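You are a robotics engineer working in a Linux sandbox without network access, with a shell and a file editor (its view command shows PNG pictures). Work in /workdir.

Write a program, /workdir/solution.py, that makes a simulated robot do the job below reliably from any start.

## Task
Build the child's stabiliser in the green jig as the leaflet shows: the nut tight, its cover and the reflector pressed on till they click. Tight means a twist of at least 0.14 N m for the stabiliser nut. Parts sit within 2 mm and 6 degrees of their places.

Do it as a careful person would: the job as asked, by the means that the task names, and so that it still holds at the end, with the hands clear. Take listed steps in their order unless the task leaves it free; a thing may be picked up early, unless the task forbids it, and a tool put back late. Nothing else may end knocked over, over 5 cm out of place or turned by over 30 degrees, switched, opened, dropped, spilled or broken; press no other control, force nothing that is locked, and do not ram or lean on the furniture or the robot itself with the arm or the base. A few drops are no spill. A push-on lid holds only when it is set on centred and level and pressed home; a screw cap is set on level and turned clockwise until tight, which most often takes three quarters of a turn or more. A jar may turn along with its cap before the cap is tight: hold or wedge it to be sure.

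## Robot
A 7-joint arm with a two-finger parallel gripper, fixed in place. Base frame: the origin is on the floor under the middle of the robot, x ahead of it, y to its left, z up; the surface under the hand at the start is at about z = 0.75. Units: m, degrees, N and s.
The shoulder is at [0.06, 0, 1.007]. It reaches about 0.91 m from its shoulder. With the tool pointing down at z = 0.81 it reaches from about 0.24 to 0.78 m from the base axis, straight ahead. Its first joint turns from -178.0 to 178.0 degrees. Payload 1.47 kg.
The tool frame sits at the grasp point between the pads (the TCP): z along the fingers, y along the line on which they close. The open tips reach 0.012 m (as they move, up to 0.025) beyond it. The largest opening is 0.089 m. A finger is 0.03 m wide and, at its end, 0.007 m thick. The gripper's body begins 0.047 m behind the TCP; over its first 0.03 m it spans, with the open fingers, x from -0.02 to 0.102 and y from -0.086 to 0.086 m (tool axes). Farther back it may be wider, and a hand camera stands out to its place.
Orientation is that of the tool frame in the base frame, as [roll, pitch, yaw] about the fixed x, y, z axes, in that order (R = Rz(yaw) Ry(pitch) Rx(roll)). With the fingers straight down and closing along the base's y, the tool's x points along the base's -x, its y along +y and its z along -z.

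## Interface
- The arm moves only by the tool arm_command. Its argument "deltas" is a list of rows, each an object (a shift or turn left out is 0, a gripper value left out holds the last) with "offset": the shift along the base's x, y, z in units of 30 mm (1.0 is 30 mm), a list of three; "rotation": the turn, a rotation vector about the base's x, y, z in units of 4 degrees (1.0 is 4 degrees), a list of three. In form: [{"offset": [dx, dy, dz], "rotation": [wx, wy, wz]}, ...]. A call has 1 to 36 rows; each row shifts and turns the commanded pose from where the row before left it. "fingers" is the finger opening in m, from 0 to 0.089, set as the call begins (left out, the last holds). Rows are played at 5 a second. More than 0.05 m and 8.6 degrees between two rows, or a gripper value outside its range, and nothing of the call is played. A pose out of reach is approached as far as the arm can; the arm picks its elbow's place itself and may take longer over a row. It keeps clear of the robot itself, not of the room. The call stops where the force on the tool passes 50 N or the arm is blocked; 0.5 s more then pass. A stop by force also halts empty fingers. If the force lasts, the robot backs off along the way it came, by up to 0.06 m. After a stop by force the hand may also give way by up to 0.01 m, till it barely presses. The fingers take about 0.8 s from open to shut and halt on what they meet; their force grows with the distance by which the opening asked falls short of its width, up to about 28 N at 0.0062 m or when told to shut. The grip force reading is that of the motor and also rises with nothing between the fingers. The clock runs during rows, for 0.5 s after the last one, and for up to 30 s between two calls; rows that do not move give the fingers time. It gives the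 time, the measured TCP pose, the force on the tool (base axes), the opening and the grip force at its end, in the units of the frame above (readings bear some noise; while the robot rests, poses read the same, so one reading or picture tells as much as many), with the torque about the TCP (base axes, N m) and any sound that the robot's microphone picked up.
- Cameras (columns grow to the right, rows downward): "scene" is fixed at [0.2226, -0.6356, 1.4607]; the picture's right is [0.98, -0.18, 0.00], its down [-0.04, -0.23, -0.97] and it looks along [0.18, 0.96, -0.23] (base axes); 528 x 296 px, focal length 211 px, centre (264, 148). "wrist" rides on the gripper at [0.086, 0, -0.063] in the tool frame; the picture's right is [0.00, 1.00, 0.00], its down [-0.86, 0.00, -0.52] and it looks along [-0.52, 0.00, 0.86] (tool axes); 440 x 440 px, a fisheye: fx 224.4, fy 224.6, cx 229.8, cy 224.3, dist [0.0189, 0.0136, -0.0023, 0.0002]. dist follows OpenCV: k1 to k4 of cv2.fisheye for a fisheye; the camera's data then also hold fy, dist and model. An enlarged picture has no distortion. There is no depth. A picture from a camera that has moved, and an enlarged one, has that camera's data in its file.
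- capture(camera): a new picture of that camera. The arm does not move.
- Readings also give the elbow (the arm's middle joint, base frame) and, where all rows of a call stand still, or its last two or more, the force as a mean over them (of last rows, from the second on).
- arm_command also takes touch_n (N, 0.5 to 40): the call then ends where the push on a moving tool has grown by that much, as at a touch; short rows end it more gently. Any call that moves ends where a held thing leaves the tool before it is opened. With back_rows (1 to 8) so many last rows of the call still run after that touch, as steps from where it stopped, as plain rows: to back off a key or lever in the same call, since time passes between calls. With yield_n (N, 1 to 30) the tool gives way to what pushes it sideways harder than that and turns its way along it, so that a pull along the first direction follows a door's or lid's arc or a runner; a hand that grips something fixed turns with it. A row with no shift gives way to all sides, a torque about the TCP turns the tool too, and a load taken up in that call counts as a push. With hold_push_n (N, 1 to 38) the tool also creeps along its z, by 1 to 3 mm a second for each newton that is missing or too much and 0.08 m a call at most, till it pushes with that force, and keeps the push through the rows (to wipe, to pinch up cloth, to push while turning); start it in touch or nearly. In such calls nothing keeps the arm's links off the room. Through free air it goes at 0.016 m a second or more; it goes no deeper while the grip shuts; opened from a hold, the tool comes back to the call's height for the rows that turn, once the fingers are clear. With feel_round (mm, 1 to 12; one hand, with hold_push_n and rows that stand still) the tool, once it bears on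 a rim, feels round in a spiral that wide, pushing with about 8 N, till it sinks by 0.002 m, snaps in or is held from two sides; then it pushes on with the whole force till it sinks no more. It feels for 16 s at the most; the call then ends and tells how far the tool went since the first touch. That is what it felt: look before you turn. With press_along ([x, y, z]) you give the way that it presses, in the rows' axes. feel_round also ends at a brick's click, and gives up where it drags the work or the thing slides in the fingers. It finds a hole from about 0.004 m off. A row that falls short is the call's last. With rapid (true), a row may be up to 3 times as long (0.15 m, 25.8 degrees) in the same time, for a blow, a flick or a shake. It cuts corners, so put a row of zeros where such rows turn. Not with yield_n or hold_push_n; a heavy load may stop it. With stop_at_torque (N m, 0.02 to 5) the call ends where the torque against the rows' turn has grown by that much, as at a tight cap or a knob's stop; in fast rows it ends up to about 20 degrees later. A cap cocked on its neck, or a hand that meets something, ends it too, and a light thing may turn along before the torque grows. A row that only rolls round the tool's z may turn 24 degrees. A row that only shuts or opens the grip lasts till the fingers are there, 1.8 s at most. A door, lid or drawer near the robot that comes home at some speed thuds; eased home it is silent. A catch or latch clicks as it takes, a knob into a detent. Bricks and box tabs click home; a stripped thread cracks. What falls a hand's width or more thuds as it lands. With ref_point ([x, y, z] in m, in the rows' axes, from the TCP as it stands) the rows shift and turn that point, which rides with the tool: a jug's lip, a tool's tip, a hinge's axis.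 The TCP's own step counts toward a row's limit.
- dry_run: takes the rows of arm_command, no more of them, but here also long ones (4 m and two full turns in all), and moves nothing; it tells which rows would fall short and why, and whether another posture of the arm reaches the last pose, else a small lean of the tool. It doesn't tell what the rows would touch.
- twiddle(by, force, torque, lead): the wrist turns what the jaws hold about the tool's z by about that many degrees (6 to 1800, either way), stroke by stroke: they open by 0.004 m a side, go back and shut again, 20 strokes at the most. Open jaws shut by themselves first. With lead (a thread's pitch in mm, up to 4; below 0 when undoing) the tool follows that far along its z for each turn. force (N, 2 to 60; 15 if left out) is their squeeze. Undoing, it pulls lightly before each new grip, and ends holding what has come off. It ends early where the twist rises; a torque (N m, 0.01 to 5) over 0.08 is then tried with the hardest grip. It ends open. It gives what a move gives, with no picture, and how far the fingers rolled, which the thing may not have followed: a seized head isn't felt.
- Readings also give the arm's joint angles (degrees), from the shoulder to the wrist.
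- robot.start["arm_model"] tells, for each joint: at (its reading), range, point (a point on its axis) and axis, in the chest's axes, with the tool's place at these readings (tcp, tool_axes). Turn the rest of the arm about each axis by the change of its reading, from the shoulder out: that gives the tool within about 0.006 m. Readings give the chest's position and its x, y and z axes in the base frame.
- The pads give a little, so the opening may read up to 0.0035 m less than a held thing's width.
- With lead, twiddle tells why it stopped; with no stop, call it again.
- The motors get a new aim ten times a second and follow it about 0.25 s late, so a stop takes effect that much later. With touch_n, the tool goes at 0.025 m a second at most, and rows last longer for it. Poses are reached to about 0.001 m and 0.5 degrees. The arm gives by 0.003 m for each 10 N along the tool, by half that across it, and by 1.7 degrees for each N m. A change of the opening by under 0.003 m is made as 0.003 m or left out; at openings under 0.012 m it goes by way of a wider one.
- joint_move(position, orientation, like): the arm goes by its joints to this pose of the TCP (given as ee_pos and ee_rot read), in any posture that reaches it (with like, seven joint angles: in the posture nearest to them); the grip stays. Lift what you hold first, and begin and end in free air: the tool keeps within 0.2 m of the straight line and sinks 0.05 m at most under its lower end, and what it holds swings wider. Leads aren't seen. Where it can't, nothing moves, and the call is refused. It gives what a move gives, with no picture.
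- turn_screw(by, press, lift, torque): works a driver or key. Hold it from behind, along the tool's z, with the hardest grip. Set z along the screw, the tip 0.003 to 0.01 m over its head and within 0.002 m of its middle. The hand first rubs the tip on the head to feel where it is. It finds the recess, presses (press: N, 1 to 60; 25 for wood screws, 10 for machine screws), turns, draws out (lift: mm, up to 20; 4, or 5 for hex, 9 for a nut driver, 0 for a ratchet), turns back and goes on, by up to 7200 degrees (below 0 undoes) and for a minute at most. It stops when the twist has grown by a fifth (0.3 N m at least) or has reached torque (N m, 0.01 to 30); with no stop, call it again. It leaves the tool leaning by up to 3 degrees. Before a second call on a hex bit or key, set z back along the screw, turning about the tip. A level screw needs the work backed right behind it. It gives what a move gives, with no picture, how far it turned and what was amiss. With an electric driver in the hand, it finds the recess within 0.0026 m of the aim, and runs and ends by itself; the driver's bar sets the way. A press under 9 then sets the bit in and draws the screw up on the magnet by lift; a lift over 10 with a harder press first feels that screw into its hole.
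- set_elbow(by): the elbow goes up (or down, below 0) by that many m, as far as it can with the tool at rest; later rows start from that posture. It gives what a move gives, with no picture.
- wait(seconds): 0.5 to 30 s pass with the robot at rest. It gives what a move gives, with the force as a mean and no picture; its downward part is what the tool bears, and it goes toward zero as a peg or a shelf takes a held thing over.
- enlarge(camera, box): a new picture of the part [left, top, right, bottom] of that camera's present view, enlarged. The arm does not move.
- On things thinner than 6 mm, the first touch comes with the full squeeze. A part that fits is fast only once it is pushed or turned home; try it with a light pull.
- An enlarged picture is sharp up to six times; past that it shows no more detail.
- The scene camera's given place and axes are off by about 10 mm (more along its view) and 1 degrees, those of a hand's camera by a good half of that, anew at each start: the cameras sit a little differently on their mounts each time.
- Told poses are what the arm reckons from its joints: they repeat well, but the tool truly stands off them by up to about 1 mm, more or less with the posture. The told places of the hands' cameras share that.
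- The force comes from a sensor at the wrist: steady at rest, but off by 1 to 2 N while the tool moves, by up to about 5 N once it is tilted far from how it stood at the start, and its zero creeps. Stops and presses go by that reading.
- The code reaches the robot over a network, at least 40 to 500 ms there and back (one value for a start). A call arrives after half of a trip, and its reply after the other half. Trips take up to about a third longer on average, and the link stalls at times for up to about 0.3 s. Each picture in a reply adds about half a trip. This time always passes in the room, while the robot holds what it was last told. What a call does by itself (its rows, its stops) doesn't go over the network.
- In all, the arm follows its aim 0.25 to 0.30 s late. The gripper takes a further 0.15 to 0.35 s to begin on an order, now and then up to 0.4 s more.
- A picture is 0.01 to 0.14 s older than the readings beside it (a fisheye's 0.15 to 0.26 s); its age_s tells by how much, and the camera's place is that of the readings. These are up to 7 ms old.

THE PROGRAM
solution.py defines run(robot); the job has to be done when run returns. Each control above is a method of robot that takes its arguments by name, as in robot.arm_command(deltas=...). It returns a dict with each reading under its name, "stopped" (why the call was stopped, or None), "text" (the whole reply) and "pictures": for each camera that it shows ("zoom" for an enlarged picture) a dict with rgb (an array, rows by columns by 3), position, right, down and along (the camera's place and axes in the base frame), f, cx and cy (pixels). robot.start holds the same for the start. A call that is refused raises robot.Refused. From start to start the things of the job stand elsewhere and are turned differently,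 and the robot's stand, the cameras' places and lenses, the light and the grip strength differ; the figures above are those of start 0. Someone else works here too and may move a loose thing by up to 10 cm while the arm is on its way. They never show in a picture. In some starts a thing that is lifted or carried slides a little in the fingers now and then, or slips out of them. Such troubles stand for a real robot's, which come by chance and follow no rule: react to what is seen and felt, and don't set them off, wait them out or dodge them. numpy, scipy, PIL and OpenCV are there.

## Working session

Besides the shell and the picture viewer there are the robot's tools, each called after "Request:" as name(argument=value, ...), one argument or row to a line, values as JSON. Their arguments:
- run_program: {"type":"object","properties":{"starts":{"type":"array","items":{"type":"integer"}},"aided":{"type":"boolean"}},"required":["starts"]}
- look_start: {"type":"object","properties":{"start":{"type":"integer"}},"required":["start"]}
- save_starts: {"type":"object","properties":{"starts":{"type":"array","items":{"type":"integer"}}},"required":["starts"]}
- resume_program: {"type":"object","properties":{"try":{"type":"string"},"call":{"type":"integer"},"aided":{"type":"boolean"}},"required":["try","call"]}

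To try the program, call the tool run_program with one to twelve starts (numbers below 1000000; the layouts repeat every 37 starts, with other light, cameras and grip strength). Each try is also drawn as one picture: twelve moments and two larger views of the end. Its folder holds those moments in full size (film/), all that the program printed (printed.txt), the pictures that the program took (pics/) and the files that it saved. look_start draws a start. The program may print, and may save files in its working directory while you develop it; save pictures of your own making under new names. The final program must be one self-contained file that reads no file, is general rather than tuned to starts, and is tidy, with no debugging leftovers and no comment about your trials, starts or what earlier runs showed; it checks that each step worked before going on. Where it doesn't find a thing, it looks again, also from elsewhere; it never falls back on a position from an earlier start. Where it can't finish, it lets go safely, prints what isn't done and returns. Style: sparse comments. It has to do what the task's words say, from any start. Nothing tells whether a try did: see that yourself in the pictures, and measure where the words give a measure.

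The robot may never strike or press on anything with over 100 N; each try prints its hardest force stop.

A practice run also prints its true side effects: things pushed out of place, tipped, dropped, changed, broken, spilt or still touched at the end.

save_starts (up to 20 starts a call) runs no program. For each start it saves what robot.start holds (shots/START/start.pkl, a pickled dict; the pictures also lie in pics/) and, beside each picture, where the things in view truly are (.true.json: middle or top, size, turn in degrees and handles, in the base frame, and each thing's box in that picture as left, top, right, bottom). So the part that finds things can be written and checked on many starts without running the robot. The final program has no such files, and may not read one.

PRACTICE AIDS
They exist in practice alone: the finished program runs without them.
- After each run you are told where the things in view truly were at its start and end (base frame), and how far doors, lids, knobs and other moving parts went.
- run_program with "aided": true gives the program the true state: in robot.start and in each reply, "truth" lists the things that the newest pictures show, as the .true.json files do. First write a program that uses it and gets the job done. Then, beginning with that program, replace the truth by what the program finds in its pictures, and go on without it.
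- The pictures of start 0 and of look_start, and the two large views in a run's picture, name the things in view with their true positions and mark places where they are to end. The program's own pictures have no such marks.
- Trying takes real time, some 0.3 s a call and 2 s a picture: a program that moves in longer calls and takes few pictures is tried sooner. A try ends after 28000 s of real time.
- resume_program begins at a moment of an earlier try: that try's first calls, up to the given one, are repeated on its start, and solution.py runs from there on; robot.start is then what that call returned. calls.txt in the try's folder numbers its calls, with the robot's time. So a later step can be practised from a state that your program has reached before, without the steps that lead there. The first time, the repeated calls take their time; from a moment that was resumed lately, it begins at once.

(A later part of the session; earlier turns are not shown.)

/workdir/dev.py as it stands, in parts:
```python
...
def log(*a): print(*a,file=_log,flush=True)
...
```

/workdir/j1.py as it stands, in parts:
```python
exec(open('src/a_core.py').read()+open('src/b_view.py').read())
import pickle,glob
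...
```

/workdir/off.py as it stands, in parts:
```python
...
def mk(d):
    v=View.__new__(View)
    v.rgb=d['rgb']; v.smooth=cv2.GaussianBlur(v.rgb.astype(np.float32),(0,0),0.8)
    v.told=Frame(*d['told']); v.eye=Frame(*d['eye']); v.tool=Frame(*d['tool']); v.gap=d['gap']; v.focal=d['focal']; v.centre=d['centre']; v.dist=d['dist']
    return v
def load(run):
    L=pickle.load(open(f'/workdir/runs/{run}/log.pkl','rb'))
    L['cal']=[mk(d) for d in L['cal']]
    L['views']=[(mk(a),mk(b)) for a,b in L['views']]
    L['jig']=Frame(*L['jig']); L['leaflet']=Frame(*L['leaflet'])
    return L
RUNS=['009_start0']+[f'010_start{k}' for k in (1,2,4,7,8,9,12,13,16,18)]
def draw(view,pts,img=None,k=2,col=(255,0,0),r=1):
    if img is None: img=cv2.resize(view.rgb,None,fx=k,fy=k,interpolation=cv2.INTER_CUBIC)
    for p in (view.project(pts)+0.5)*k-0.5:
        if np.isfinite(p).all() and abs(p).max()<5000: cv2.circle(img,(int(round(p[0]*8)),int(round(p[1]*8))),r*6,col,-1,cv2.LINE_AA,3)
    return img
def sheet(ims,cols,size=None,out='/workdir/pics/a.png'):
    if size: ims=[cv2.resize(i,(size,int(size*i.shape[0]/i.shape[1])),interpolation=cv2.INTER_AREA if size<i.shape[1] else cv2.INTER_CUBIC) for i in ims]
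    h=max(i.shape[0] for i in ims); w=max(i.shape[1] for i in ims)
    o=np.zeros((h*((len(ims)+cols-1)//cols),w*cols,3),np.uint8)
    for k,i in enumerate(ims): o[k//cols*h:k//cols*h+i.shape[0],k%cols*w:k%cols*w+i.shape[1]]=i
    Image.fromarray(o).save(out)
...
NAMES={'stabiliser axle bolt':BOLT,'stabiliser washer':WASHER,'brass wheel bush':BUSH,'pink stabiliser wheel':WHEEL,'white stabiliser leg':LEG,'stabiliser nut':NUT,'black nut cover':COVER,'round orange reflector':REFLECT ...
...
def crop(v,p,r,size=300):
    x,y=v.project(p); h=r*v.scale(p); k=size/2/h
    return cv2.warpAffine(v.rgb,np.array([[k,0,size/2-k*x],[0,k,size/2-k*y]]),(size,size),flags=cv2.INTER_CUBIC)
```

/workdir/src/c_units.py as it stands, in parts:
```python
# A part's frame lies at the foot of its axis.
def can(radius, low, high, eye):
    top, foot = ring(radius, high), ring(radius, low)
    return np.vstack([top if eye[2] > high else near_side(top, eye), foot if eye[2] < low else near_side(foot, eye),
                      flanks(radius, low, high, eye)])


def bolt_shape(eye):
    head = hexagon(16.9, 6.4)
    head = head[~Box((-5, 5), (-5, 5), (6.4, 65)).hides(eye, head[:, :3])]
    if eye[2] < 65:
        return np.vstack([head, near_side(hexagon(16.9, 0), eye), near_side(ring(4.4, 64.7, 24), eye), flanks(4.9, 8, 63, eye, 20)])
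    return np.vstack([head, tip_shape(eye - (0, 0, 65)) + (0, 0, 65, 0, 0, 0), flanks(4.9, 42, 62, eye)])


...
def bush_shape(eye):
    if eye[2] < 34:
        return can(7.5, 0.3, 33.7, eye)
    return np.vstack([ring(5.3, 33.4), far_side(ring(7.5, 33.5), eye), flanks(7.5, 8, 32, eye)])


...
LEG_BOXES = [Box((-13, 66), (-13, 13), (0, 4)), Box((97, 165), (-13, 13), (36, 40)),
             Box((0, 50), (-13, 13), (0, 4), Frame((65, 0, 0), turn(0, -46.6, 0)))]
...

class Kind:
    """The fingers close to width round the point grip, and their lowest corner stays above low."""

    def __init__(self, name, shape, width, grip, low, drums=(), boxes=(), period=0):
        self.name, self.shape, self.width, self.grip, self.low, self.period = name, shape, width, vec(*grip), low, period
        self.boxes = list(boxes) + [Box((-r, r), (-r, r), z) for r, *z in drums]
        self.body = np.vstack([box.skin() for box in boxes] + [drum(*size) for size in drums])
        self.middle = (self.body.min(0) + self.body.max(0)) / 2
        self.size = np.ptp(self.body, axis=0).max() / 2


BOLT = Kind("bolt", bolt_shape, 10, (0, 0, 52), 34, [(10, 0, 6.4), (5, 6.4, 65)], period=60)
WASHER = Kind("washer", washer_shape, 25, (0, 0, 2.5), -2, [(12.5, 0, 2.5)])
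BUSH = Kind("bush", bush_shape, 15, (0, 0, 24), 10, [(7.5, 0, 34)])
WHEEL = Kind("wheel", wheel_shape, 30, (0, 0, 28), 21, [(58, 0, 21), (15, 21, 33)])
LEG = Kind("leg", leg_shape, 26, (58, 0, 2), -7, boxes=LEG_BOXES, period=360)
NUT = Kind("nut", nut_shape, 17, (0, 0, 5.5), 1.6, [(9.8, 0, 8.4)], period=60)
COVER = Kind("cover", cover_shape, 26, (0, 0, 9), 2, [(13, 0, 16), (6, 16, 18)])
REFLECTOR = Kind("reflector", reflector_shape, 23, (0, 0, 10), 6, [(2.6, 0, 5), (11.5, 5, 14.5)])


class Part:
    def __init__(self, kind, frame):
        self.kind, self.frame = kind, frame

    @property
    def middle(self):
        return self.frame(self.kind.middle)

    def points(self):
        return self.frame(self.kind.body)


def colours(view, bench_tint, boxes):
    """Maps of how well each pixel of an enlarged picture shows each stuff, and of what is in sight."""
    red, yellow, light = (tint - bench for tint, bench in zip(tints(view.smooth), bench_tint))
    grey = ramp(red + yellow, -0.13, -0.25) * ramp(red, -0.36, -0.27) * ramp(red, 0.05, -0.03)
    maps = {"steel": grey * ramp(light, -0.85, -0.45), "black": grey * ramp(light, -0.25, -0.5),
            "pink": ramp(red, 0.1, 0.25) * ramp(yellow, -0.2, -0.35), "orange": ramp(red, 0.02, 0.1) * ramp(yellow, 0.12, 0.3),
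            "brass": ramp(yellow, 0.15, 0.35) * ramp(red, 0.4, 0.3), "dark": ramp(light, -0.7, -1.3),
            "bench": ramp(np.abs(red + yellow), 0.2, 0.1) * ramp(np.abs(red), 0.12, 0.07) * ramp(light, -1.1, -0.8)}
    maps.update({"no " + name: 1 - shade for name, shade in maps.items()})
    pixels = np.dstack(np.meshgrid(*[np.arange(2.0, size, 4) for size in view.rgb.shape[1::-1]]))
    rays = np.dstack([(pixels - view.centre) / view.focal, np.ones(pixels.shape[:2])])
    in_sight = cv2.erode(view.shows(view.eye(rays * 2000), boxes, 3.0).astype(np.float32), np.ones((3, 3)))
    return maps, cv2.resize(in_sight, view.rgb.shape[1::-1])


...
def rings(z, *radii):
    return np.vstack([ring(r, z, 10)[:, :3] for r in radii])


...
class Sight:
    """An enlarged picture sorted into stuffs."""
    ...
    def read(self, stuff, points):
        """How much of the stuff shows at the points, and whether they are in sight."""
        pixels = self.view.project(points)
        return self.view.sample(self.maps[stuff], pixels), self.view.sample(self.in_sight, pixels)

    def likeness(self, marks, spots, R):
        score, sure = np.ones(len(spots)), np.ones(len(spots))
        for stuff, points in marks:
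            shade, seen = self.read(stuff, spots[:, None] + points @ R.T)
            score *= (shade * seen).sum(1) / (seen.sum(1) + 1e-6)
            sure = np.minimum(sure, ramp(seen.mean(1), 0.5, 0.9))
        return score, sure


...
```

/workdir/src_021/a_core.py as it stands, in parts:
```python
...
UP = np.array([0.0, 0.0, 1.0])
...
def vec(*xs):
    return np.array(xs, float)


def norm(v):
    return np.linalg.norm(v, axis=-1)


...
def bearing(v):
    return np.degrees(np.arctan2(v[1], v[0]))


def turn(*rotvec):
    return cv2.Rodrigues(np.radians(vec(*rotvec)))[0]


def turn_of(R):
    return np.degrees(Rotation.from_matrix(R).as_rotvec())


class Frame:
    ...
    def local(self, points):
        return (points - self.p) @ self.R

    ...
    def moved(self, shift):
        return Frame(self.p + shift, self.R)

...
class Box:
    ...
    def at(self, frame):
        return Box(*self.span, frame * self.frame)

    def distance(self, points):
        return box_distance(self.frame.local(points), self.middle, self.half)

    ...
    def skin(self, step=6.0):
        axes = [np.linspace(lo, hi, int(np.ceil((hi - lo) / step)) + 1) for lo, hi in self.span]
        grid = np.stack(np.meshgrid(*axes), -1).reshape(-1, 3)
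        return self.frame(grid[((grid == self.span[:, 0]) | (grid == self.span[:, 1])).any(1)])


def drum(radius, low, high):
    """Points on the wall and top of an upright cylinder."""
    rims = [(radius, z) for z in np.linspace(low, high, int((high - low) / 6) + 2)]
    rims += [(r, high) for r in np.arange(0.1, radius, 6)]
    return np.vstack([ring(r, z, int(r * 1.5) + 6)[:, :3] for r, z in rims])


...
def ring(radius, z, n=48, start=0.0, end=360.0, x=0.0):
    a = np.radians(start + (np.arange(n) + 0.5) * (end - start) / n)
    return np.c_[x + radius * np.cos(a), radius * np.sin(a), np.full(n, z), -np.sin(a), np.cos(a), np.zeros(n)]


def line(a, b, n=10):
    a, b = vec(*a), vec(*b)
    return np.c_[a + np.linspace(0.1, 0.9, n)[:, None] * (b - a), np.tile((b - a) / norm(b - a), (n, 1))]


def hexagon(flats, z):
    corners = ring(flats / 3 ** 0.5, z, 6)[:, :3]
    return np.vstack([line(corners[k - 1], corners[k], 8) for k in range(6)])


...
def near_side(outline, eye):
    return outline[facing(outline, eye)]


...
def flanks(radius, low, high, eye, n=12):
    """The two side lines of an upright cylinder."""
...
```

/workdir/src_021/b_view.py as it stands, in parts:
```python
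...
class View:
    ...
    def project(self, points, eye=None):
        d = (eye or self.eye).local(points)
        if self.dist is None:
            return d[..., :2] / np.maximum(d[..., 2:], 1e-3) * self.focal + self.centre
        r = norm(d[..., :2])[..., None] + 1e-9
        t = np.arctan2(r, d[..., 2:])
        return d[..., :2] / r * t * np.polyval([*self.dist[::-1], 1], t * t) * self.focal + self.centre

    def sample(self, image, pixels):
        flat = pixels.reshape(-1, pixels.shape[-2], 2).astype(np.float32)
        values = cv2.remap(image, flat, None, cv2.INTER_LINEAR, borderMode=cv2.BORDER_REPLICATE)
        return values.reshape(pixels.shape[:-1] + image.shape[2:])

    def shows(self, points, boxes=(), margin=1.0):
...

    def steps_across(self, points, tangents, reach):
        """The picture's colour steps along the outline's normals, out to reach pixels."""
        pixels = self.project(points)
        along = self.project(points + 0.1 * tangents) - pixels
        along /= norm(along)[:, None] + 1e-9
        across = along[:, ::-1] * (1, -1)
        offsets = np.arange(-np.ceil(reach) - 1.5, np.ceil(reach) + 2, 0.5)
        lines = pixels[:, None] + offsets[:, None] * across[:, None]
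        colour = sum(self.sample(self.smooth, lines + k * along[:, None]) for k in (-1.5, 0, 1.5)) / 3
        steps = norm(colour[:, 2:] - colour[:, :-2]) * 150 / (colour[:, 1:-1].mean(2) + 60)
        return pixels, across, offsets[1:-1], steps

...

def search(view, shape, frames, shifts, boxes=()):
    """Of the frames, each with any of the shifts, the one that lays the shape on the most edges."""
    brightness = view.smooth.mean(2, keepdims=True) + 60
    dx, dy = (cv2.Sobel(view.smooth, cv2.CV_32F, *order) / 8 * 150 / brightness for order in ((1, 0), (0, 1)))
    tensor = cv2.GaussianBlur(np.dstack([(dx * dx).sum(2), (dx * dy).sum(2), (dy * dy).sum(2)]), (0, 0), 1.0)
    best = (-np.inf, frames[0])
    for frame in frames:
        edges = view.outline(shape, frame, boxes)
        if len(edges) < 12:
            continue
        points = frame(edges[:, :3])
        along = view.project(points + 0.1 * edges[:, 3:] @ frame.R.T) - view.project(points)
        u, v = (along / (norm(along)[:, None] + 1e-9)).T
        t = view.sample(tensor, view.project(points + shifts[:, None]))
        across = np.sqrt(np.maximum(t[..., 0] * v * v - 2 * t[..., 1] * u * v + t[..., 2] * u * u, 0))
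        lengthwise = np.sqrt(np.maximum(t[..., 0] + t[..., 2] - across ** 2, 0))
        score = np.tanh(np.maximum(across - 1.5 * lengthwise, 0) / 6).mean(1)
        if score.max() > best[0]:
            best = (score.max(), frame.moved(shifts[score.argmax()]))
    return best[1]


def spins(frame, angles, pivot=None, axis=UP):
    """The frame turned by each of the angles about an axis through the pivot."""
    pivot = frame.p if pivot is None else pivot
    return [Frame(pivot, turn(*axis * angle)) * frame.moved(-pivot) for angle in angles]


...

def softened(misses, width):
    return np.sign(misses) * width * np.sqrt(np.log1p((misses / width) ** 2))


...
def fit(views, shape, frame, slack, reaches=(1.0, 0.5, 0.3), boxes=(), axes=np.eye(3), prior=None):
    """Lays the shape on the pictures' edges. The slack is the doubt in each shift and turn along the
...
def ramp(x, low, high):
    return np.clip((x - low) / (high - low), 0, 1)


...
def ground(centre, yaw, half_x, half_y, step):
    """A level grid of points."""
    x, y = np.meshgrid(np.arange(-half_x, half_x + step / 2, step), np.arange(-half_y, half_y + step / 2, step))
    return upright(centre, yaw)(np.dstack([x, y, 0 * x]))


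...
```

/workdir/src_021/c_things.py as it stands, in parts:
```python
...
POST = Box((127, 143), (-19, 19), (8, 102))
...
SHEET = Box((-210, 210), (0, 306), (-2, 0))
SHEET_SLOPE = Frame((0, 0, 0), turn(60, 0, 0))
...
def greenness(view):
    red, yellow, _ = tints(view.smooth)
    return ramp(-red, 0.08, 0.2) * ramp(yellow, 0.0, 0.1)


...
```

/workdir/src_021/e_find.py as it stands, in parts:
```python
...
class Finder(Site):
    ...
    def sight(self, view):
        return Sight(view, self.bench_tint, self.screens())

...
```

View /workdir/pics/a.png

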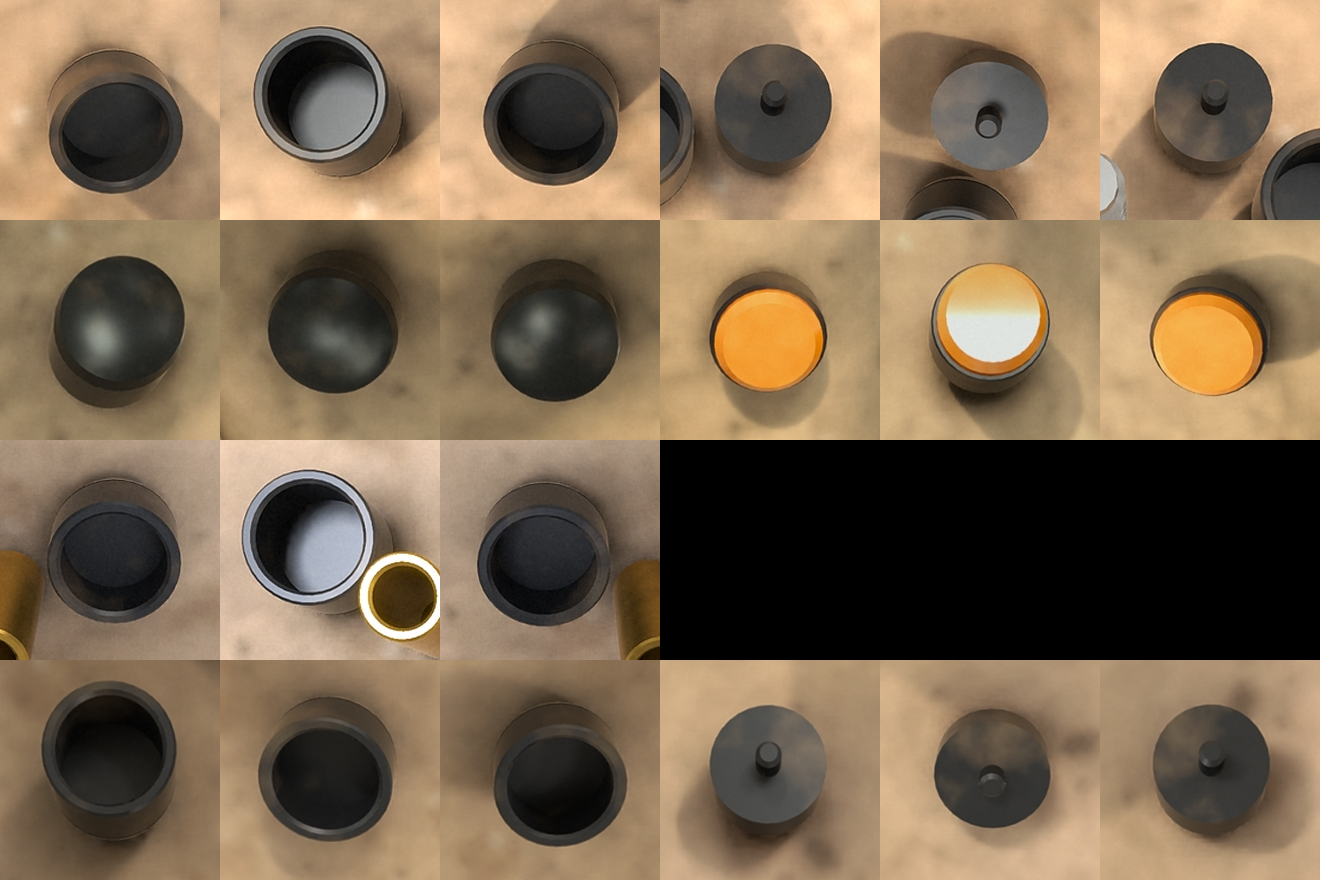

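View /workdir/runs/022_start9/film.png

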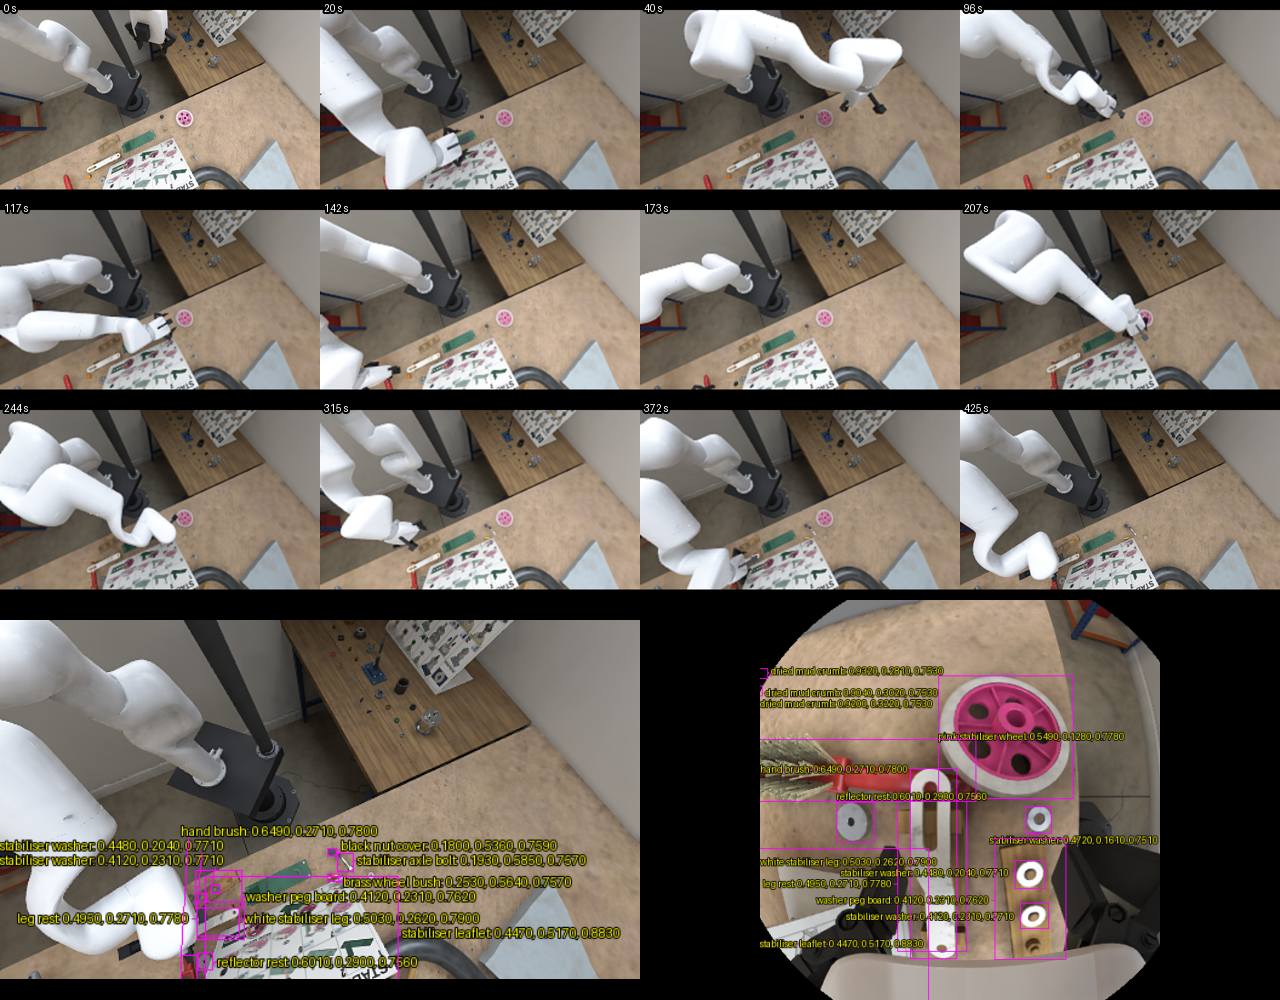

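```bash
cd /workdir; cat > t1.py <<'E'
from off import *
D=pickle.load(open(f'runs/022_start9/drops.pkl','rb'))
J=Frame(*D[0]['jig'])
for d in D: print(d['kind'],J.local(d['spot']),J.local(np.array(d['truth']['centre'])*1e3))
print('brush end',J.local(vec(649,271,780)))
import glob
for f in sorted(glob.glob('shots/*/pics/*.true.json'))[:60]:
    for x in json.load(open(f)) if isinstance(json.load(open(f)),list) else json.load(open(f)).get('things',[]):
        if x['name'] not in NAMES and not x['name'] in globals().setdefault('S',set()):
            S.add(x['name']); print(f.split('/')[1],x['name'],x.get('centre'),x.get('size'))
E
python3 t1.py | cut -c1-120
```

```text
cover [-162.  -26.   70.] [-135.93   -9.35    9.56]
reflector [441.   1.  70.] [ 259.46 1019.88   12.56]
nut [-180.   55.   70.] [-213.61  106.68    4.56]
bush [-171.   37.   70.] [-99.1   58.5    7.56]
bolt [-171.   37.   70.] [-156.4    30.97    7.56]
washer [396. -44.  70.] [340.62 -71.95   1.56]
wheel [423. -44.  70.] [418.42 -40.9   28.56]
brush end [388.15 130.95  30.56]
0 stabiliser leaflet [0.625, 0.425, 0.883] [0.42, 0.193, 0.265]
10 washer peg board [0.553, 0.122, 0.762] [0.14, 0.044, 0.025]
10 leg rest [0.597, 0.192, 0.778] [0.16, 0.044, 0.056]
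14 reflector rest [0.707, 0.325, 0.756] [0.038, 0.038, 0.012]
```

```bash
cd /workdir; cat > t1.py <<'E'
from off import *
S=set()
for r in RUNS:
    try: L=pickle.load(open(f'/workdir/runs/{r}/log.pkl','rb'))
    except Exception as e: continue
    J=Frame(*L['jig'])
    for x in L['truth']:
        if x['name'] not in NAMES and (x['name'] not in S or 'brush' in x['name']) and 'crumb' not in x['name']:
            S.add(x['name']); print(r,x['name'],J.local(vec(*x['centre'])*1e3).round(),x['size'],x['foot_top_z'],round(x['yaw']-J.yaw))
ims=[]
for k in (0,13):
    D=pickle.load(open(f'runs/022_start{k}/drops.pkl','rb'))
    for d in D:
        if d['kind'] in ('nut','bush','bolt','washer'):
            c=np.array(d['truth']['centre'])*1e3
            for v in d['views']: ims.append(crop(mk(v),c,42 if d['kind']=='bolt' else 25,190))
sheet(ims,6)
E
python3 t1.py | cut -c1-150
```

```text
009_start0 hub lock nut [-575. -295.    5.] [0.017, 0.02, 0.008] [0.75, 0.758] 90
009_start0 hub shell [-670. -290.   43.] [0.072, 0.072, 0.084] [0.75, 0.834] 90
009_start0 stabiliser leaflet [ 61. 172. 134.] [0.42, 0.193, 0.265] [0.75, 1.015] 1
009_start0 washer peg board [276. -67.  13.] [0.14, 0.044, 0.025] [0.75, 0.775] 1
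009_start0 leg rest [302.  30.  29.] [0.16, 0.044, 0.056] [0.75, 0.806] -1
009_start0 reflector rest [340. 110.   7.] [0.038, 0.038, 0.012] [0.75, 0.762] 0
009_start0 hand brush [470. 130.  40.] [0.284, 0.036, 0.078] [0.75, 0.828] 95
010_start1 hand brush [470. 129.  39.] [0.284, 0.036, 0.078] [0.75, 0.828] 95
010_start2 hand brush [471. 131.  40.] [0.284, 0.036, 0.078] [0.75, 0.828] 95
010_start4 hand brush [470. 130.  40.] [0.284, 0.036, 0.078] [0.75, 0.828] 95
010_start7 hand brush [469. 131.  40.] [0.284, 0.036, 0.078] [0.75, 0.828] 95
010_start8 hand brush [471. 129.  39.] [0.284, 0.036, 0.078] [0.75, 0.828] 95
010_start9 hand brush [471. 129.  40.] [0.284, 0.036, 0.078] [0.75, 0.828] 95
010_start12 hand brush [470. 131.  40.] [0.284, 0.036, 0.078] [0.75, 0.828] 95
010_start13 hand brush [470. 129.  40.] [0.284, 0.036, 0.078] [0.75, 0.828] 95
010_start16 hand brush [469. 130.  39.] [0.284, 0.036, 0.078] [0.75, 0.828] 95
010_start18 hand brush [470. 130.  40.] [0.284, 0.036, 0.078] [0.75, 0.828] 95
```

View /workdir/pics/a.png

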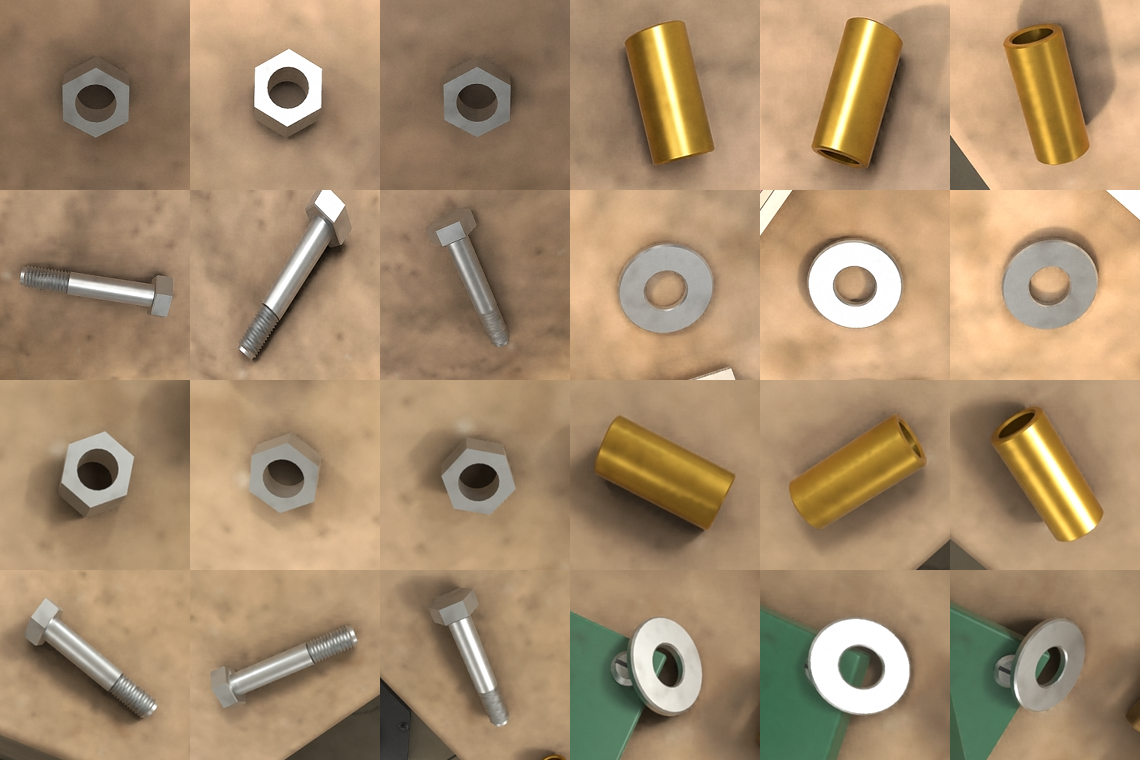

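```bash
cd /workdir; python3 - <<'E'
p='src/b_view.py'; s=open(p).read()
a=s.index('def search('); b=s.index('def spins(')
s=s[:a]+'''def rank(views, shape, frames, shifts, boxes=(), blur=0.0, bar=None):
    """Scores the frames, each with the shift that lays the shape on the most edges. With a bar, each
    point of the outline adds what it scores over that, so that a fuller outline counts for more."""
    scores = np.zeros((len(frames), len(shifts)))
    for view in views:
        tensor = view.slopes(max(1.0, blur * view.scale(frames[0].p)))
        for score, frame in zip(scores, frames):
            edges = view.outline(shape, frame, boxes)
            if len(edges) < 12:
                continue
            points = frame(edges[:, :3])
            along = view.project(points + 0.1 * edges[:, 3:] @ frame.R.T) - view.project(points)
            u, v = (along / (norm(along)[:, None] + 1e-9)).T
            t = view.sample(tensor, view.project(points + shifts[:, None]))
            across = np.sqrt(np.maximum(t[..., 0] * v * v - 2 * t[..., 1] * u * v + t[..., 2] * u * u, 0))
            lengthwise = np.sqrt(np.maximum(t[..., 0] + t[..., 2] - across ** 2, 0))
            hits = np.tanh(np.maximum(across - 1.5 * lengthwise, 0) / (3 if blur else 6))
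            score += hits.mean(1) if bar is None else (hits - bar).sum(1)
    return [frames[k].moved(shifts[scores[k].argmax()]) for k in np.argsort(-scores.max(1), kind="stable")]


def search(view, shape, frames, shifts, boxes=()):
    return rank([view], shape, frames, shifts, boxes)[0]


'''+s[b:]
s=s.replace('''    def steps_across(self''','''    def slopes(self, blur):
        brightness = self.smooth.mean(2, keepdims=True) + 60
        dx, dy = (cv2.Sobel(self.smooth, cv2.CV_32F, *order) / 8 * 150 / brightness for order in ((1, 0), (0, 1)))
        return cv2.GaussianBlur(np.dstack([(dx * dx).sum(2), (dx * dy).sum(2), (dy * dy).sum(2)]), (0, 0), blur)

    def ray(self, pixels):
        """The directions of an enlarged picture's pixels."""
        flat = (pixels - self.centre) / self.focal
        return np.concatenate([flat, np.ones_like(flat[..., :1])], -1) @ self.eye.R.T

    def steps_across(self''')
s=s.replace('''def softened(''','''def cube_of(reach, step):
    return np.array(list(product(np.arange(-int(reach / step), int(reach / step) + 1) * step, repeat=3)))


def attitudes(count, rolls):
    """Turns that point an axis evenly all ways, each with these rolls about that axis."""
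    leans = np.degrees(np.arccos(np.linspace(1, -1, count)))
    return np.array([turn(0, 0, 137.5 * k) @ turn(0, lean, 0) @ turn(0, 0, roll) for k, lean in enumerate(leans) for roll in rolls])


def softened(''')
open(p,'w').write(s)

p='src/c_units.py'; s=open(p).read()
a=s.index('def can('); b=s.index('def bolt_shape')
s=s[:a]+s[b:]
s=s.replace('''    if eye[2] < 65:
        return np.vstack([head, near_side(hexagon(16.9, 0), eye), near_side(ring(4.4, 64.7, 24), eye), flanks(4.9, 8, 63, eye, 20)])
''','')
s=s.replace('''    if eye[2] < 34:
        return can(7.5, 0.3, 33.7, eye)
''','')
a=s.index('class Kind:'); b=s.index('class Part:')
s=s[:a]+'''class Kind:
    """A sort of part, made of drums or boxes; a period of 60 makes the first drum a hexagon. The fingers
    close to width round the point grip, and their lowest corner stays above low."""

    def __init__(self, name, stuffs, from_above, width, grip, low, drums=(), boxes=(), bore=(0, 0), period=0, two_way=False):
        self.name, self.stuffs, self.from_above, self.width, self.grip, self.low = name, stuffs, from_above, width, vec(*grip), low
        self.drums, self.slabs, self.bore, self.period, self.two_way = drums, boxes, bore, period, two_way
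        self.boxes = list(boxes) + [Box((-r, r), (-r, r), z) for r, *z in drums]
        self.body = np.vstack([box.skin() for box in boxes] + [drum(*size) for size in drums])
        self.middle = (self.body.min(0) + self.body.max(0)) / 2
        self.size = np.ptp(self.body, axis=0).max() / 2
        self.round = drums[period == 60:]
        edges = [ring(r, z, min(int(4 * r), 90)) for r, *ends in self.round for z in ends]
        edges += [ring(bore[0], z, int(4 * bore[0])) for z in (0, bore[1])]
        if period == 60:
            radius, _, top = drums[0]
            edges += [hexagon(radius * 3 ** 0.5, z)[::2] for z in (0, top)]
            edges += [line(corner, corner + UP * top, 4) for corner in ring(radius, 0, 6)[:, :3]]
        if boxes:
            edges += [from_above(None), from_above(None) - (0, 0, 4, 0, 0, 0)]
        self.edges = np.vstack(edges)

    def contains(self, points):
        r, z = np.hypot(points[..., 0], points[..., 1]), points[..., 2]
        inside = [(r < radius - (0.2, 1.4)[(radius, low, high) not in self.round]) & (z > low - 0.01) & (z < high + 0.01)
                  for radius, low, high in self.drums] + [box.distance(points) < -0.2 for box in self.slabs]
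        return np.any(inside, 0) & ~((r < self.bore[0] + 0.1) & (z < self.bore[1] + 0.1))

    def outline(self, eye):
        """All the edges that the eye sees."""
        edges = np.vstack([self.edges] + [flanks(r, low, high, eye, int((high - low) / 2)) for r, low, high in self.round])
        way = (eye - self.middle) / norm(eye - self.middle)
        return edges[~self.contains(edges[:, None, :3] + np.geomspace(0.7, 2 * self.size, 16)[:, None] * way).any(1)]

    def shape(self, eye):
        """From above, only the edges that show best."""
        away = eye - self.grip
        return self.from_above(eye) if away[2] > 0.3 * norm(away) else self.outline(eye)


BOLT = Kind("bolt", ["steel"], bolt_shape, 10, (0, 0, 52), 34, [(9.8, 0, 6.4), (5, 6.4, 65)], period=60)
WASHER = Kind("washer", ["steel"], washer_shape, 25, (0, 0, 2.5), -2, [(12.5, 0, 2.5)], bore=(5.4, 2.5), two_way=True)
BUSH = Kind("bush", ["brass"], bush_shape, 15, (0, 0, 24), 10, [(7.5, 0, 34)], bore=(5.3, 34), two_way=True)
WHEEL = Kind("wheel", ["pink"], wheel_shape, 30, (0, 0, 28), 21, [(58, 0, 21), (15, 21, 33)], bore=(7.8, 33))
LEG = Kind("leg", ["steel"], leg_shape, 26, (58, 0, 2), -7, boxes=LEG_BOXES, period=360)
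NUT = Kind("nut", ["steel"], nut_shape, 17, (0, 0, 5.5), 1.6, [(9.8, 0, 8.4)], bore=(5.3, 8.4), period=60, two_way=True)
COVER = Kind("cover", ["black"], cover_shape, 26, (0, 0, 9), 2, [(12.9, 0, 15), (1, 15, 18)], bore=(10.5, 14))
REFLECTOR = Kind("reflector", ["orange", "black"], reflector_shape, 23, (0, 0, 10), 6, [(2.6, 0, 5), (11.5, 5, 12.2), (9.5, 12.2, 14.8)])


'''+s[b:]
s=s.replace('''            "bench": ramp''','''            "green": greenness(view), "bench": ramp''')
s=s.replace('''    rays = np.dstack([(pixels - view.centre) / view.focal, np.ones(pixels.shape[:2])])
    in_sight = cv2.erode(view.shows(view.eye(rays * 2000), boxes, 3.0)''','''    in_sight = cv2.erode(view.shows(view.eye.p + view.ray(pixels) * 2000, boxes, 3.0)''')
s=s.replace('''    def likeness(self''','''    def evidence(self, kind, known):
        """A map that is 1 where the part's stuff shows, -1 on plain ground and 0 on the known points."""
        own = np.max([self.maps[stuff] for stuff in kind.stuffs], 0)
        plain = np.max([self.maps[stuff] for stuff in ("bench", "green", "pink") if stuff not in kind.stuffs], 0)
        unknown = self.in_sight.copy()
        for point, pixel in zip(known, np.clip(self.view.project(known), -999, 999)):
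            cv2.circle(unknown, tuple(pixel.astype(int).tolist()), int(np.clip(4 * self.view.scale(point), 1, 40)), 0, -1)
        return (own * unknown - plain * (1 - own) * self.in_sight).astype(np.float32)

    def likeness(self''')
s+='''

def blobs(sight, kind, known, level):
    """The places, at about that level, of patches that may be the part."""
    view = sight.view
    patches = cv2.morphologyEx((sight.evidence(kind, known) > 0.5).astype(np.uint8), cv2.MORPH_OPEN, np.ones((3, 3)))
    _, _, stats, middles = cv2.connectedComponentsWithStats(cv2.morphologyEx(patches, cv2.MORPH_CLOSE, np.ones((5, 5))))
    for (_, _, wide, high, area), way in zip(stats[1:], view.ray(middles[1:])):
        point = view.eye.p + way * (level - view.eye.p[2]) / way[2]
        scale = view.scale(point)
        if area / scale ** 2 > 5 * kind.size and max(wide, high) / scale < 2.7 * kind.size + 4:
            yield point


def find_pose(sights, kind, guess, known, boxes, level):
    """The frame of a part that lies anyhow near the guess, from several views, and the share of its outline found."""
    views, maps = [sight.view for sight in sights], [sight.evidence(kind, known) for sight in sights]

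    def shade(points):
        return np.mean([view.sample(image, view.project(points)) for view, image in zip(views, maps)], 0)

    step, reach = 1.2 + kind.size / 30, kind.size + 22
    cells = np.vstack([ground((*guess[:2], z), 0, reach, reach, step) for z in np.arange(level, level + 120, step)])
    cells = cells[shade(cells) > 0.6]
    if len(cells) < 10:
        return None, 0.0
    middle = cells[np.argmax(cKDTree(cells).query_ball_point(cells, min(kind.size, 12), return_length=True))]
    for _ in range(6):
        middle = cells[norm(cells - middle) < 1.3 * kind.size].mean(0)
    body = kind.body[::len(kind.body) // 60 + 1]
    centre, shifts = kind.body.mean(0), cube_of(2 + kind.size / 12, 2 + kind.size / 12)
    turns = attitudes(int(min(1.5 * kind.size ** 2, 1200)), range(0, 360, 15) if kind is LEG else range(0, 60, 20) if kind is NUT else (0,))
    turns = turns[turns[:, 2, 2] > (0.5 if kind is WHEEL else -0.1 if kind.two_way else -2)]
    fills = np.array([shade(middle + shift + (body - centre) @ turns.transpose(0, 2, 1)).mean(1) for shift in shifts])
    frames = [Frame(middle + shifts[fills[:, k].argmax()] * (kind.size > 20) - turns[k] @ centre, turns[k])
              for k in np.argsort(-fills.max(0))[:260]]
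    tried, fits = [], []
    for frame in rank(views, kind.outline, frames, cube_of(6, 1.2), boxes, 0.8, 0.3):
        if len(tried) < 10 and all(norm(frame(body) - other(body)).max() > 0.25 * kind.size or kind.period == 0 and
                                   frame.R[:, 2] @ other.R[:, 2] < 0.97 for other in tried):
            tried.append(frame)
            slack = (3, 3, 3, 10, 10, 15 * bool(kind.period))
            frame, support = fit(views, kind.outline, frame, slack, (2.5, 1.5, 1.0, 0.6, 0.4), boxes, frame.R)
            count = sum(len(view.outline(kind.outline, frame, boxes)) for view in views)
            fill = shade(frame(body)[None]).mean()
            fits.append(((support - 0.3) * count * (0.6 + fill) * (frame(kind.body)[:, 2].min() > level - 4), support, frame))
    _, support, frame = max(fits, key=lambda f: f[0])
    if kind.two_way and frame.lean > 90:
        frame = frame * Frame(2 * kind.middle, turn(0, 180, 0))
    return frame, support
'''
open(p,'w').write(s)
E
cat > t2.py <<'E'
from off import *
K={k.name:k for k in NAMES.values()}
ims=[]
for r in sys.argv[1].split(','):
    for d in pickle.load(open(f'runs/{r}/drops.pkl','rb')):
        if len(sys.argv)>2 and d['kind'] not in sys.argv[2]: continue
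        kind=K[d['kind']]; J=Frame(*d['jig']); Lf=Frame(*d['leaflet']); c=np.array(d['truth']['centre'])*1e3
        if norm(c-d['spot'])>400: continue
        boxes=[SHEET.at(Lf*SHEET_SLOPE),POST.at(J)]
        known=np.vstack([Frame(p,R)(K[n].body) for n,p,R in d['loose']])
        t=time.time()
        B=list(blobs(Sight(mk(d['top']),d['tint'],boxes),kind,known,J.p[2]+6))
        g=min(B,key=lambda b:norm(b-c)) if B else c
        S=[Sight(mk(v),d['tint'],boxes) for v in d['views']]
        F,s=find_pose(S,kind,c,known,boxes,J.p[2])
        if F is None: print(r,kind.name,'none'); continue
        print(r[4:],kind.name,'blobs',len(B),round(norm((g-c)[:2])),f's {s:.2f} lean {F.lean:.0f}/{d["truth"]["tilt"]}',(F(kind.middle)-c).round(1),f'{time.time()-t:.0f}s',flush=True)
        v=S[0].view; v2=mk(d['views'][0]); v2.rgb=draw(v,F(v.outline(kind.outline,F)[:,:3]),k=1,r=2)
        ims.append(crop(v2,c,kind.size*1.2+8,160))
sheet(ims,8)
E
python3 t2.py 022_start0,022_start7,022_start9,022_start13
```

```text
start0 cover blobs 1 4 s 0.64 lean 177/180 [ 1.   0.9 -0.3] 14s
start0 reflector blobs 1 1 s 0.81 lean 180/180 [-0.  -0.1  1.2] 9s
start0 nut blobs 1 1 s 0.73 lean 1/180 [0.2 0.3 0.8] 8s
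start0 bush blobs 1 1 s 0.81 lean 89/90 [0.7 0.3 0.2] 9s
start0 bolt blobs 1 5 s 0.57 lean 94/94 [ 0.8 -0.1  0.2] 14s
start0 washer blobs 2 1 s 0.79 lean 1/180 [0.8 0.3 0.1] 6s
start7 cover blobs 1 3 s 0.59 lean 2/0 [ 1.2 -0.7 -2.2] 12s
start7 reflector blobs 1 268 s 0.61 lean 9/0 [ 0.5 -0.6  0.1] 10s
start7 nut blobs 3 0 s 0.70 lean 1/180 [ 1.  -0.7  0.1] 8s
start7 bush blobs 1 2 s 0.78 lean 88/90 [ 0.8 -0.2  0.2] 9s
start7 bolt blobs 2 6 s 0.58 lean 94/94 [ 1.1 -0.4 -0.2] 13s
start9 cover blobs 2 1 s 0.65 lean 178/180 [-1.   0.  -0.6] 12s
start9 nut blobs 4 2 s 0.69 lean 2/180 [-1.8  0.  -1.2] 7s
start9 bush blobs 1 2 s 0.72 lean 90/90 [-1.7  0.8 -0.3] 9s
start9 bolt blobs 2 5 s 0.63 lean 94/94 [-1.3 -0.5 -0.8] 13s
start9 washer blobs 1 1 s 0.71 lean 7/180 [-0.4  0.7 -1.3] 6s
start9 wheel blobs 1 3 s 0.47 lean 12/13 [-0.9  0.3 -2.3] 34s
start13 cover blobs 2 2 s 0.58 lean 177/180 [ 1.3  0.4 -1. ] 12s
start13 reflector blobs 1 3 s 0.39 lean 0/180 [-0.2 -0.  -1.8] 10s
start13 nut blobs 3 1 s 0.67 lean 1/0 [ 0.6 -0.  -0.1] 7s
start13 bush blobs 1 1 s 0.65 lean 90/90 [ 0.1  0.3 -0.1] 10s
start13 bolt blobs 2 3 s 0.38 lean 97/94 [ 0.4 -0.5 -2.6] 13s
start13 washer blobs 2 0 s 0.70 lean 32/148 [ 0.5 -0.7 -1.2] 5s
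```

```bash
cd /workdir; python3 - <<'E'
p='src/c_units.py'; s=open(p).read()
s=s.replace('''            fill = shade(frame(body)[None]).mean()
''','''            fill = 0.6 + shade(frame(body)[None]).mean()
            if kind is REFLECTOR:
                lens = np.mean([sight.read("orange", frame(rings(12, 3, 7)))[0] for sight in sights])
                fill *= 1 - abs(ramp(lens, 0.1, 0.5) - ramp(frame.R[2, 2], -0.5, 0.5)) * abs(frame.R[2, 2])
''').replace('count * (0.6 + fill) *','count * fill *')
open(p,'w').write(s)
E
cat > t3.py <<'E'
from off import *
K={k.name:k for k in NAMES.values()}
d=[d for d in pickle.load(open(f'runs/022_start7/drops.pkl','rb')) if d['kind']=='reflector'][0]
J=Frame(*d['jig']); Lf=Frame(*d['leaflet']); c=np.array(d['truth']['centre'])*1e3
boxes=[SHEET.at(Lf*SHEET_SLOPE),POST.at(J)]; known=np.vstack([Frame(p,R)(K[n].body) for n,p,R in d['loose']])
S=Sight(mk(d['top']),d['tint'],boxes); E=S.evidence(REFLECTOR,known)
print(S.view.project(c))
sheet([S.view.rgb,np.dstack([(E*127+127).astype(np.uint8)]*3)],2,360)
E
python3 t3.py; python3 t2.py 022_start0,022_start7,022_start13 reflector; python3 t3.py
```

```text
[199.38 146.56]
start0 reflector blobs 1 1 s 0.81 lean 180/180 [-0.  -0.1  1.2] 12s
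start7 reflector blobs 1 268 s 0.61 lean 9/0 [ 0.5 -0.6  0.1] 10s
start13 reflector blobs 1 3 s 0.34 lean 29/180 [-0.4 -0.1 -0.6] 10s
[199.38 146.56]
```

View /workdir/pics/a.png

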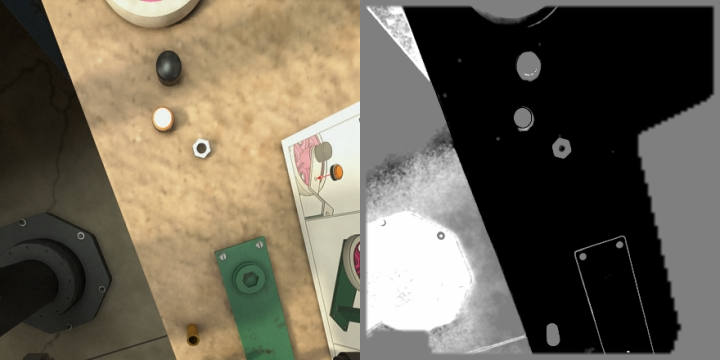

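```bash
cd /workdir; python3 - <<'E'
p='src/c_units.py'; s=open(p).read()
a=s.index("    turns = turns[turns[:, 2, 2] >")
s=s[:a]+'''    ups = (0.5, 2) if kind is WHEEL else (-0.1, 2) if kind.two_way else (-2, 2)
    if kind is REFLECTOR:
        lens = max(sight.read("orange", middle + cube_of(6, 3))[0].mean() for sight in sights)
        ups = (-0.5, 2) if lens > 0.12 else (-2, 0.2)
    turns = turns[(ups[0] < turns[:, 2, 2]) & (turns[:, 2, 2] < ups[1])]
    fills = np.array([shade(middle + shift + (body - centre) @ turns.transpose(0, 2, 1)).mean(1) for shift in shifts])
    frames = [Frame(middle + shifts[fills[:, k].argmax()] * (kind.size > 20) - turns[k] @ centre, turns[k])
              for k in np.argsort(-fills.max(0))[:260]]
    frames, tried, fits = rank(views, kind.outline, frames, cube_of(6, 1.2), boxes, 0.8, 0.3), [], []
    for frame in [frame for frame in frames if abs(frame.R[2, 2]) > 0.999][:2] + frames:
        if len(tried) < 10 and all(norm(turn_of(frame.R @ other.R.T)) > 12 if kind is LEG else frame.R[:, 2] @ other.R[:, 2] < 0.985
                                   for other in tried):
            tried.append(frame)
            slack = (3, 3, 3, 10, 10, 15 * bool(kind.period))
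            frame, support = fit(views, kind.outline, frame, slack, (2.5, 1.5, 1.0, 0.6, 0.4), boxes, frame.R)
            count = sum(len(view.outline(kind.outline, frame, boxes)) for view in views)
            merit = (support - 0.25) * count * (0.6 + shade(frame(body)[None]).mean()) * (1.15 if abs(frame.R[2, 2]) > 0.995 else 1)
            fits.append((merit * (frame(kind.body)[:, 2].min() > level - 4), support, frame))
    _, support, frame = max(fits, key=lambda f: f[0])
    if kind.two_way and frame.lean > 90:
        frame = frame * Frame(2 * kind.middle, turn(0, 180, 0))
    return frame, support
'''
s=s.replace('["orange", "black"]','["orange", "black", "steel"]').replace('Kind("cover", ["black"]','Kind("cover", ["black", "steel"]')
open(p,'w').write(s)
E
python3 t2.py 022_start0,022_start7,022_start9,022_start13 reflector,cover,bolt
```

```text
start0 cover blobs 1 4 s 0.66 lean 177/180 [ 1.   0.9 -0.4] 12s
start0 reflector blobs 2 1 s 0.81 lean 180/180 [-0.  -0.1  1.2] 5s
start0 bolt blobs 1 5 s 0.57 lean 94/94 [ 0.8 -0.1  0.2] 13s
start7 cover blobs 1 1 s 0.59 lean 2/0 [ 1.2 -0.7 -2.2] 13s
start7 reflector blobs 2 3 s 0.61 lean 9/0 [ 0.5 -0.6  0.1] 7s
start7 bolt blobs 2 6 s 0.58 lean 94/94 [ 1.1 -0.4 -0.2] 13s
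start9 cover blobs 2 1 s 0.66 lean 177/180 [-1.  -0.5 -0.9] 14s
start9 bolt blobs 2 5 s 0.63 lean 94/94 [-1.2 -0.5 -0.8] 15s
start13 cover blobs 4 2 s 0.57 lean 177/180 [ 1.4  0.4 -1. ] 13s
start13 reflector blobs 1 1 s 0.67 lean 179/180 [-0.2 -0.1  0.3] 6s
start13 bolt blobs 2 3 s 0.19 lean 179/94 [-2.9  5.  -6.2] 14s
```

```bash
cd /workdir; cat > t3.py <<'E'
from off import *
import off
K={k.name:k for k in NAMES.values()}
d=[d for d in pickle.load(open(f'runs/022_start13/drops.pkl','rb')) if d['kind']=='bolt'][0]
J=Frame(*d['jig']); Lf=Frame(*d['leaflet']); c=np.array(d['truth']['centre'])*1e3
boxes=[SHEET.at(Lf*SHEET_SLOPE),POST.at(J)]; known=np.vstack([Frame(p,R)(K[n].body) for n,p,R in d['loose']])
S=[Sight(mk(v),d['tint'],boxes) for v in d['views']]
f0=off.fit
def fit(v,sh,fr,*a):
    F,s=f0(v,sh,fr,*a); print(round(fr.lean),round(bearing(fr.R[:,2])),(fr(BOLT.middle)-c).round(1),'->',round(F.lean),round(bearing(F.R[:,2])),(F(BOLT.middle)-c).round(1),round(s,2),(F(BOLT.body)[:,2].min()-J.p[2]).round(1)); return F,s
off.fit=fit
F,s=find_pose(S,BOLT,c,known,boxes,J.p[2])
E
python3 t3.py
```

```text
180 -17 [-2.4  4.6 -5.9] -> 179 -118 [-2.9  5.  -6.2] 0.19 -31.3
0 0 [-1.3  2.2  1.3] -> 2 32 [-1.4  2.6 -1.9] 0.18 -27.2
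94 -62 [-0.4 -0.5 -0.5] -> 97 -62 [ 0.4 -0.5 -2.6] 0.38 -4.0
108 -63 [-1.6  2.2 -6.9] -> 102 -63 [-1.2  0.4 -5.6] 0.32 -9.8
77 -58 [ 2.5 -3.6 -6.7] -> 79 -58 [ 3.3 -4.9 -4.8] 0.31 -13.2
58 118 [-1.8  3.  -5.7] -> 62 116 [-1.5  2.9 -6.8] 0.34 -23.1
62 -58 [-0.3 -1.9 -6.2] -> 65 -57 [-1.  -1.2 -6. ] 0.26 -21.0
126 -55 [ -1.5  -2.6 -13.7] -> 128 -54 [ -1.7  -2.8 -14.5] 0.23 -30.7
73 117 [-1.   1.3 -1.4] -> 72 115 [-0.9  1.9 -2.2] 0.36 -14.1
127 -68 [  0.9  -3.  -11.5] -> 128 -66 [  1.   -3.2 -11.8] 0.26 -28.2
```

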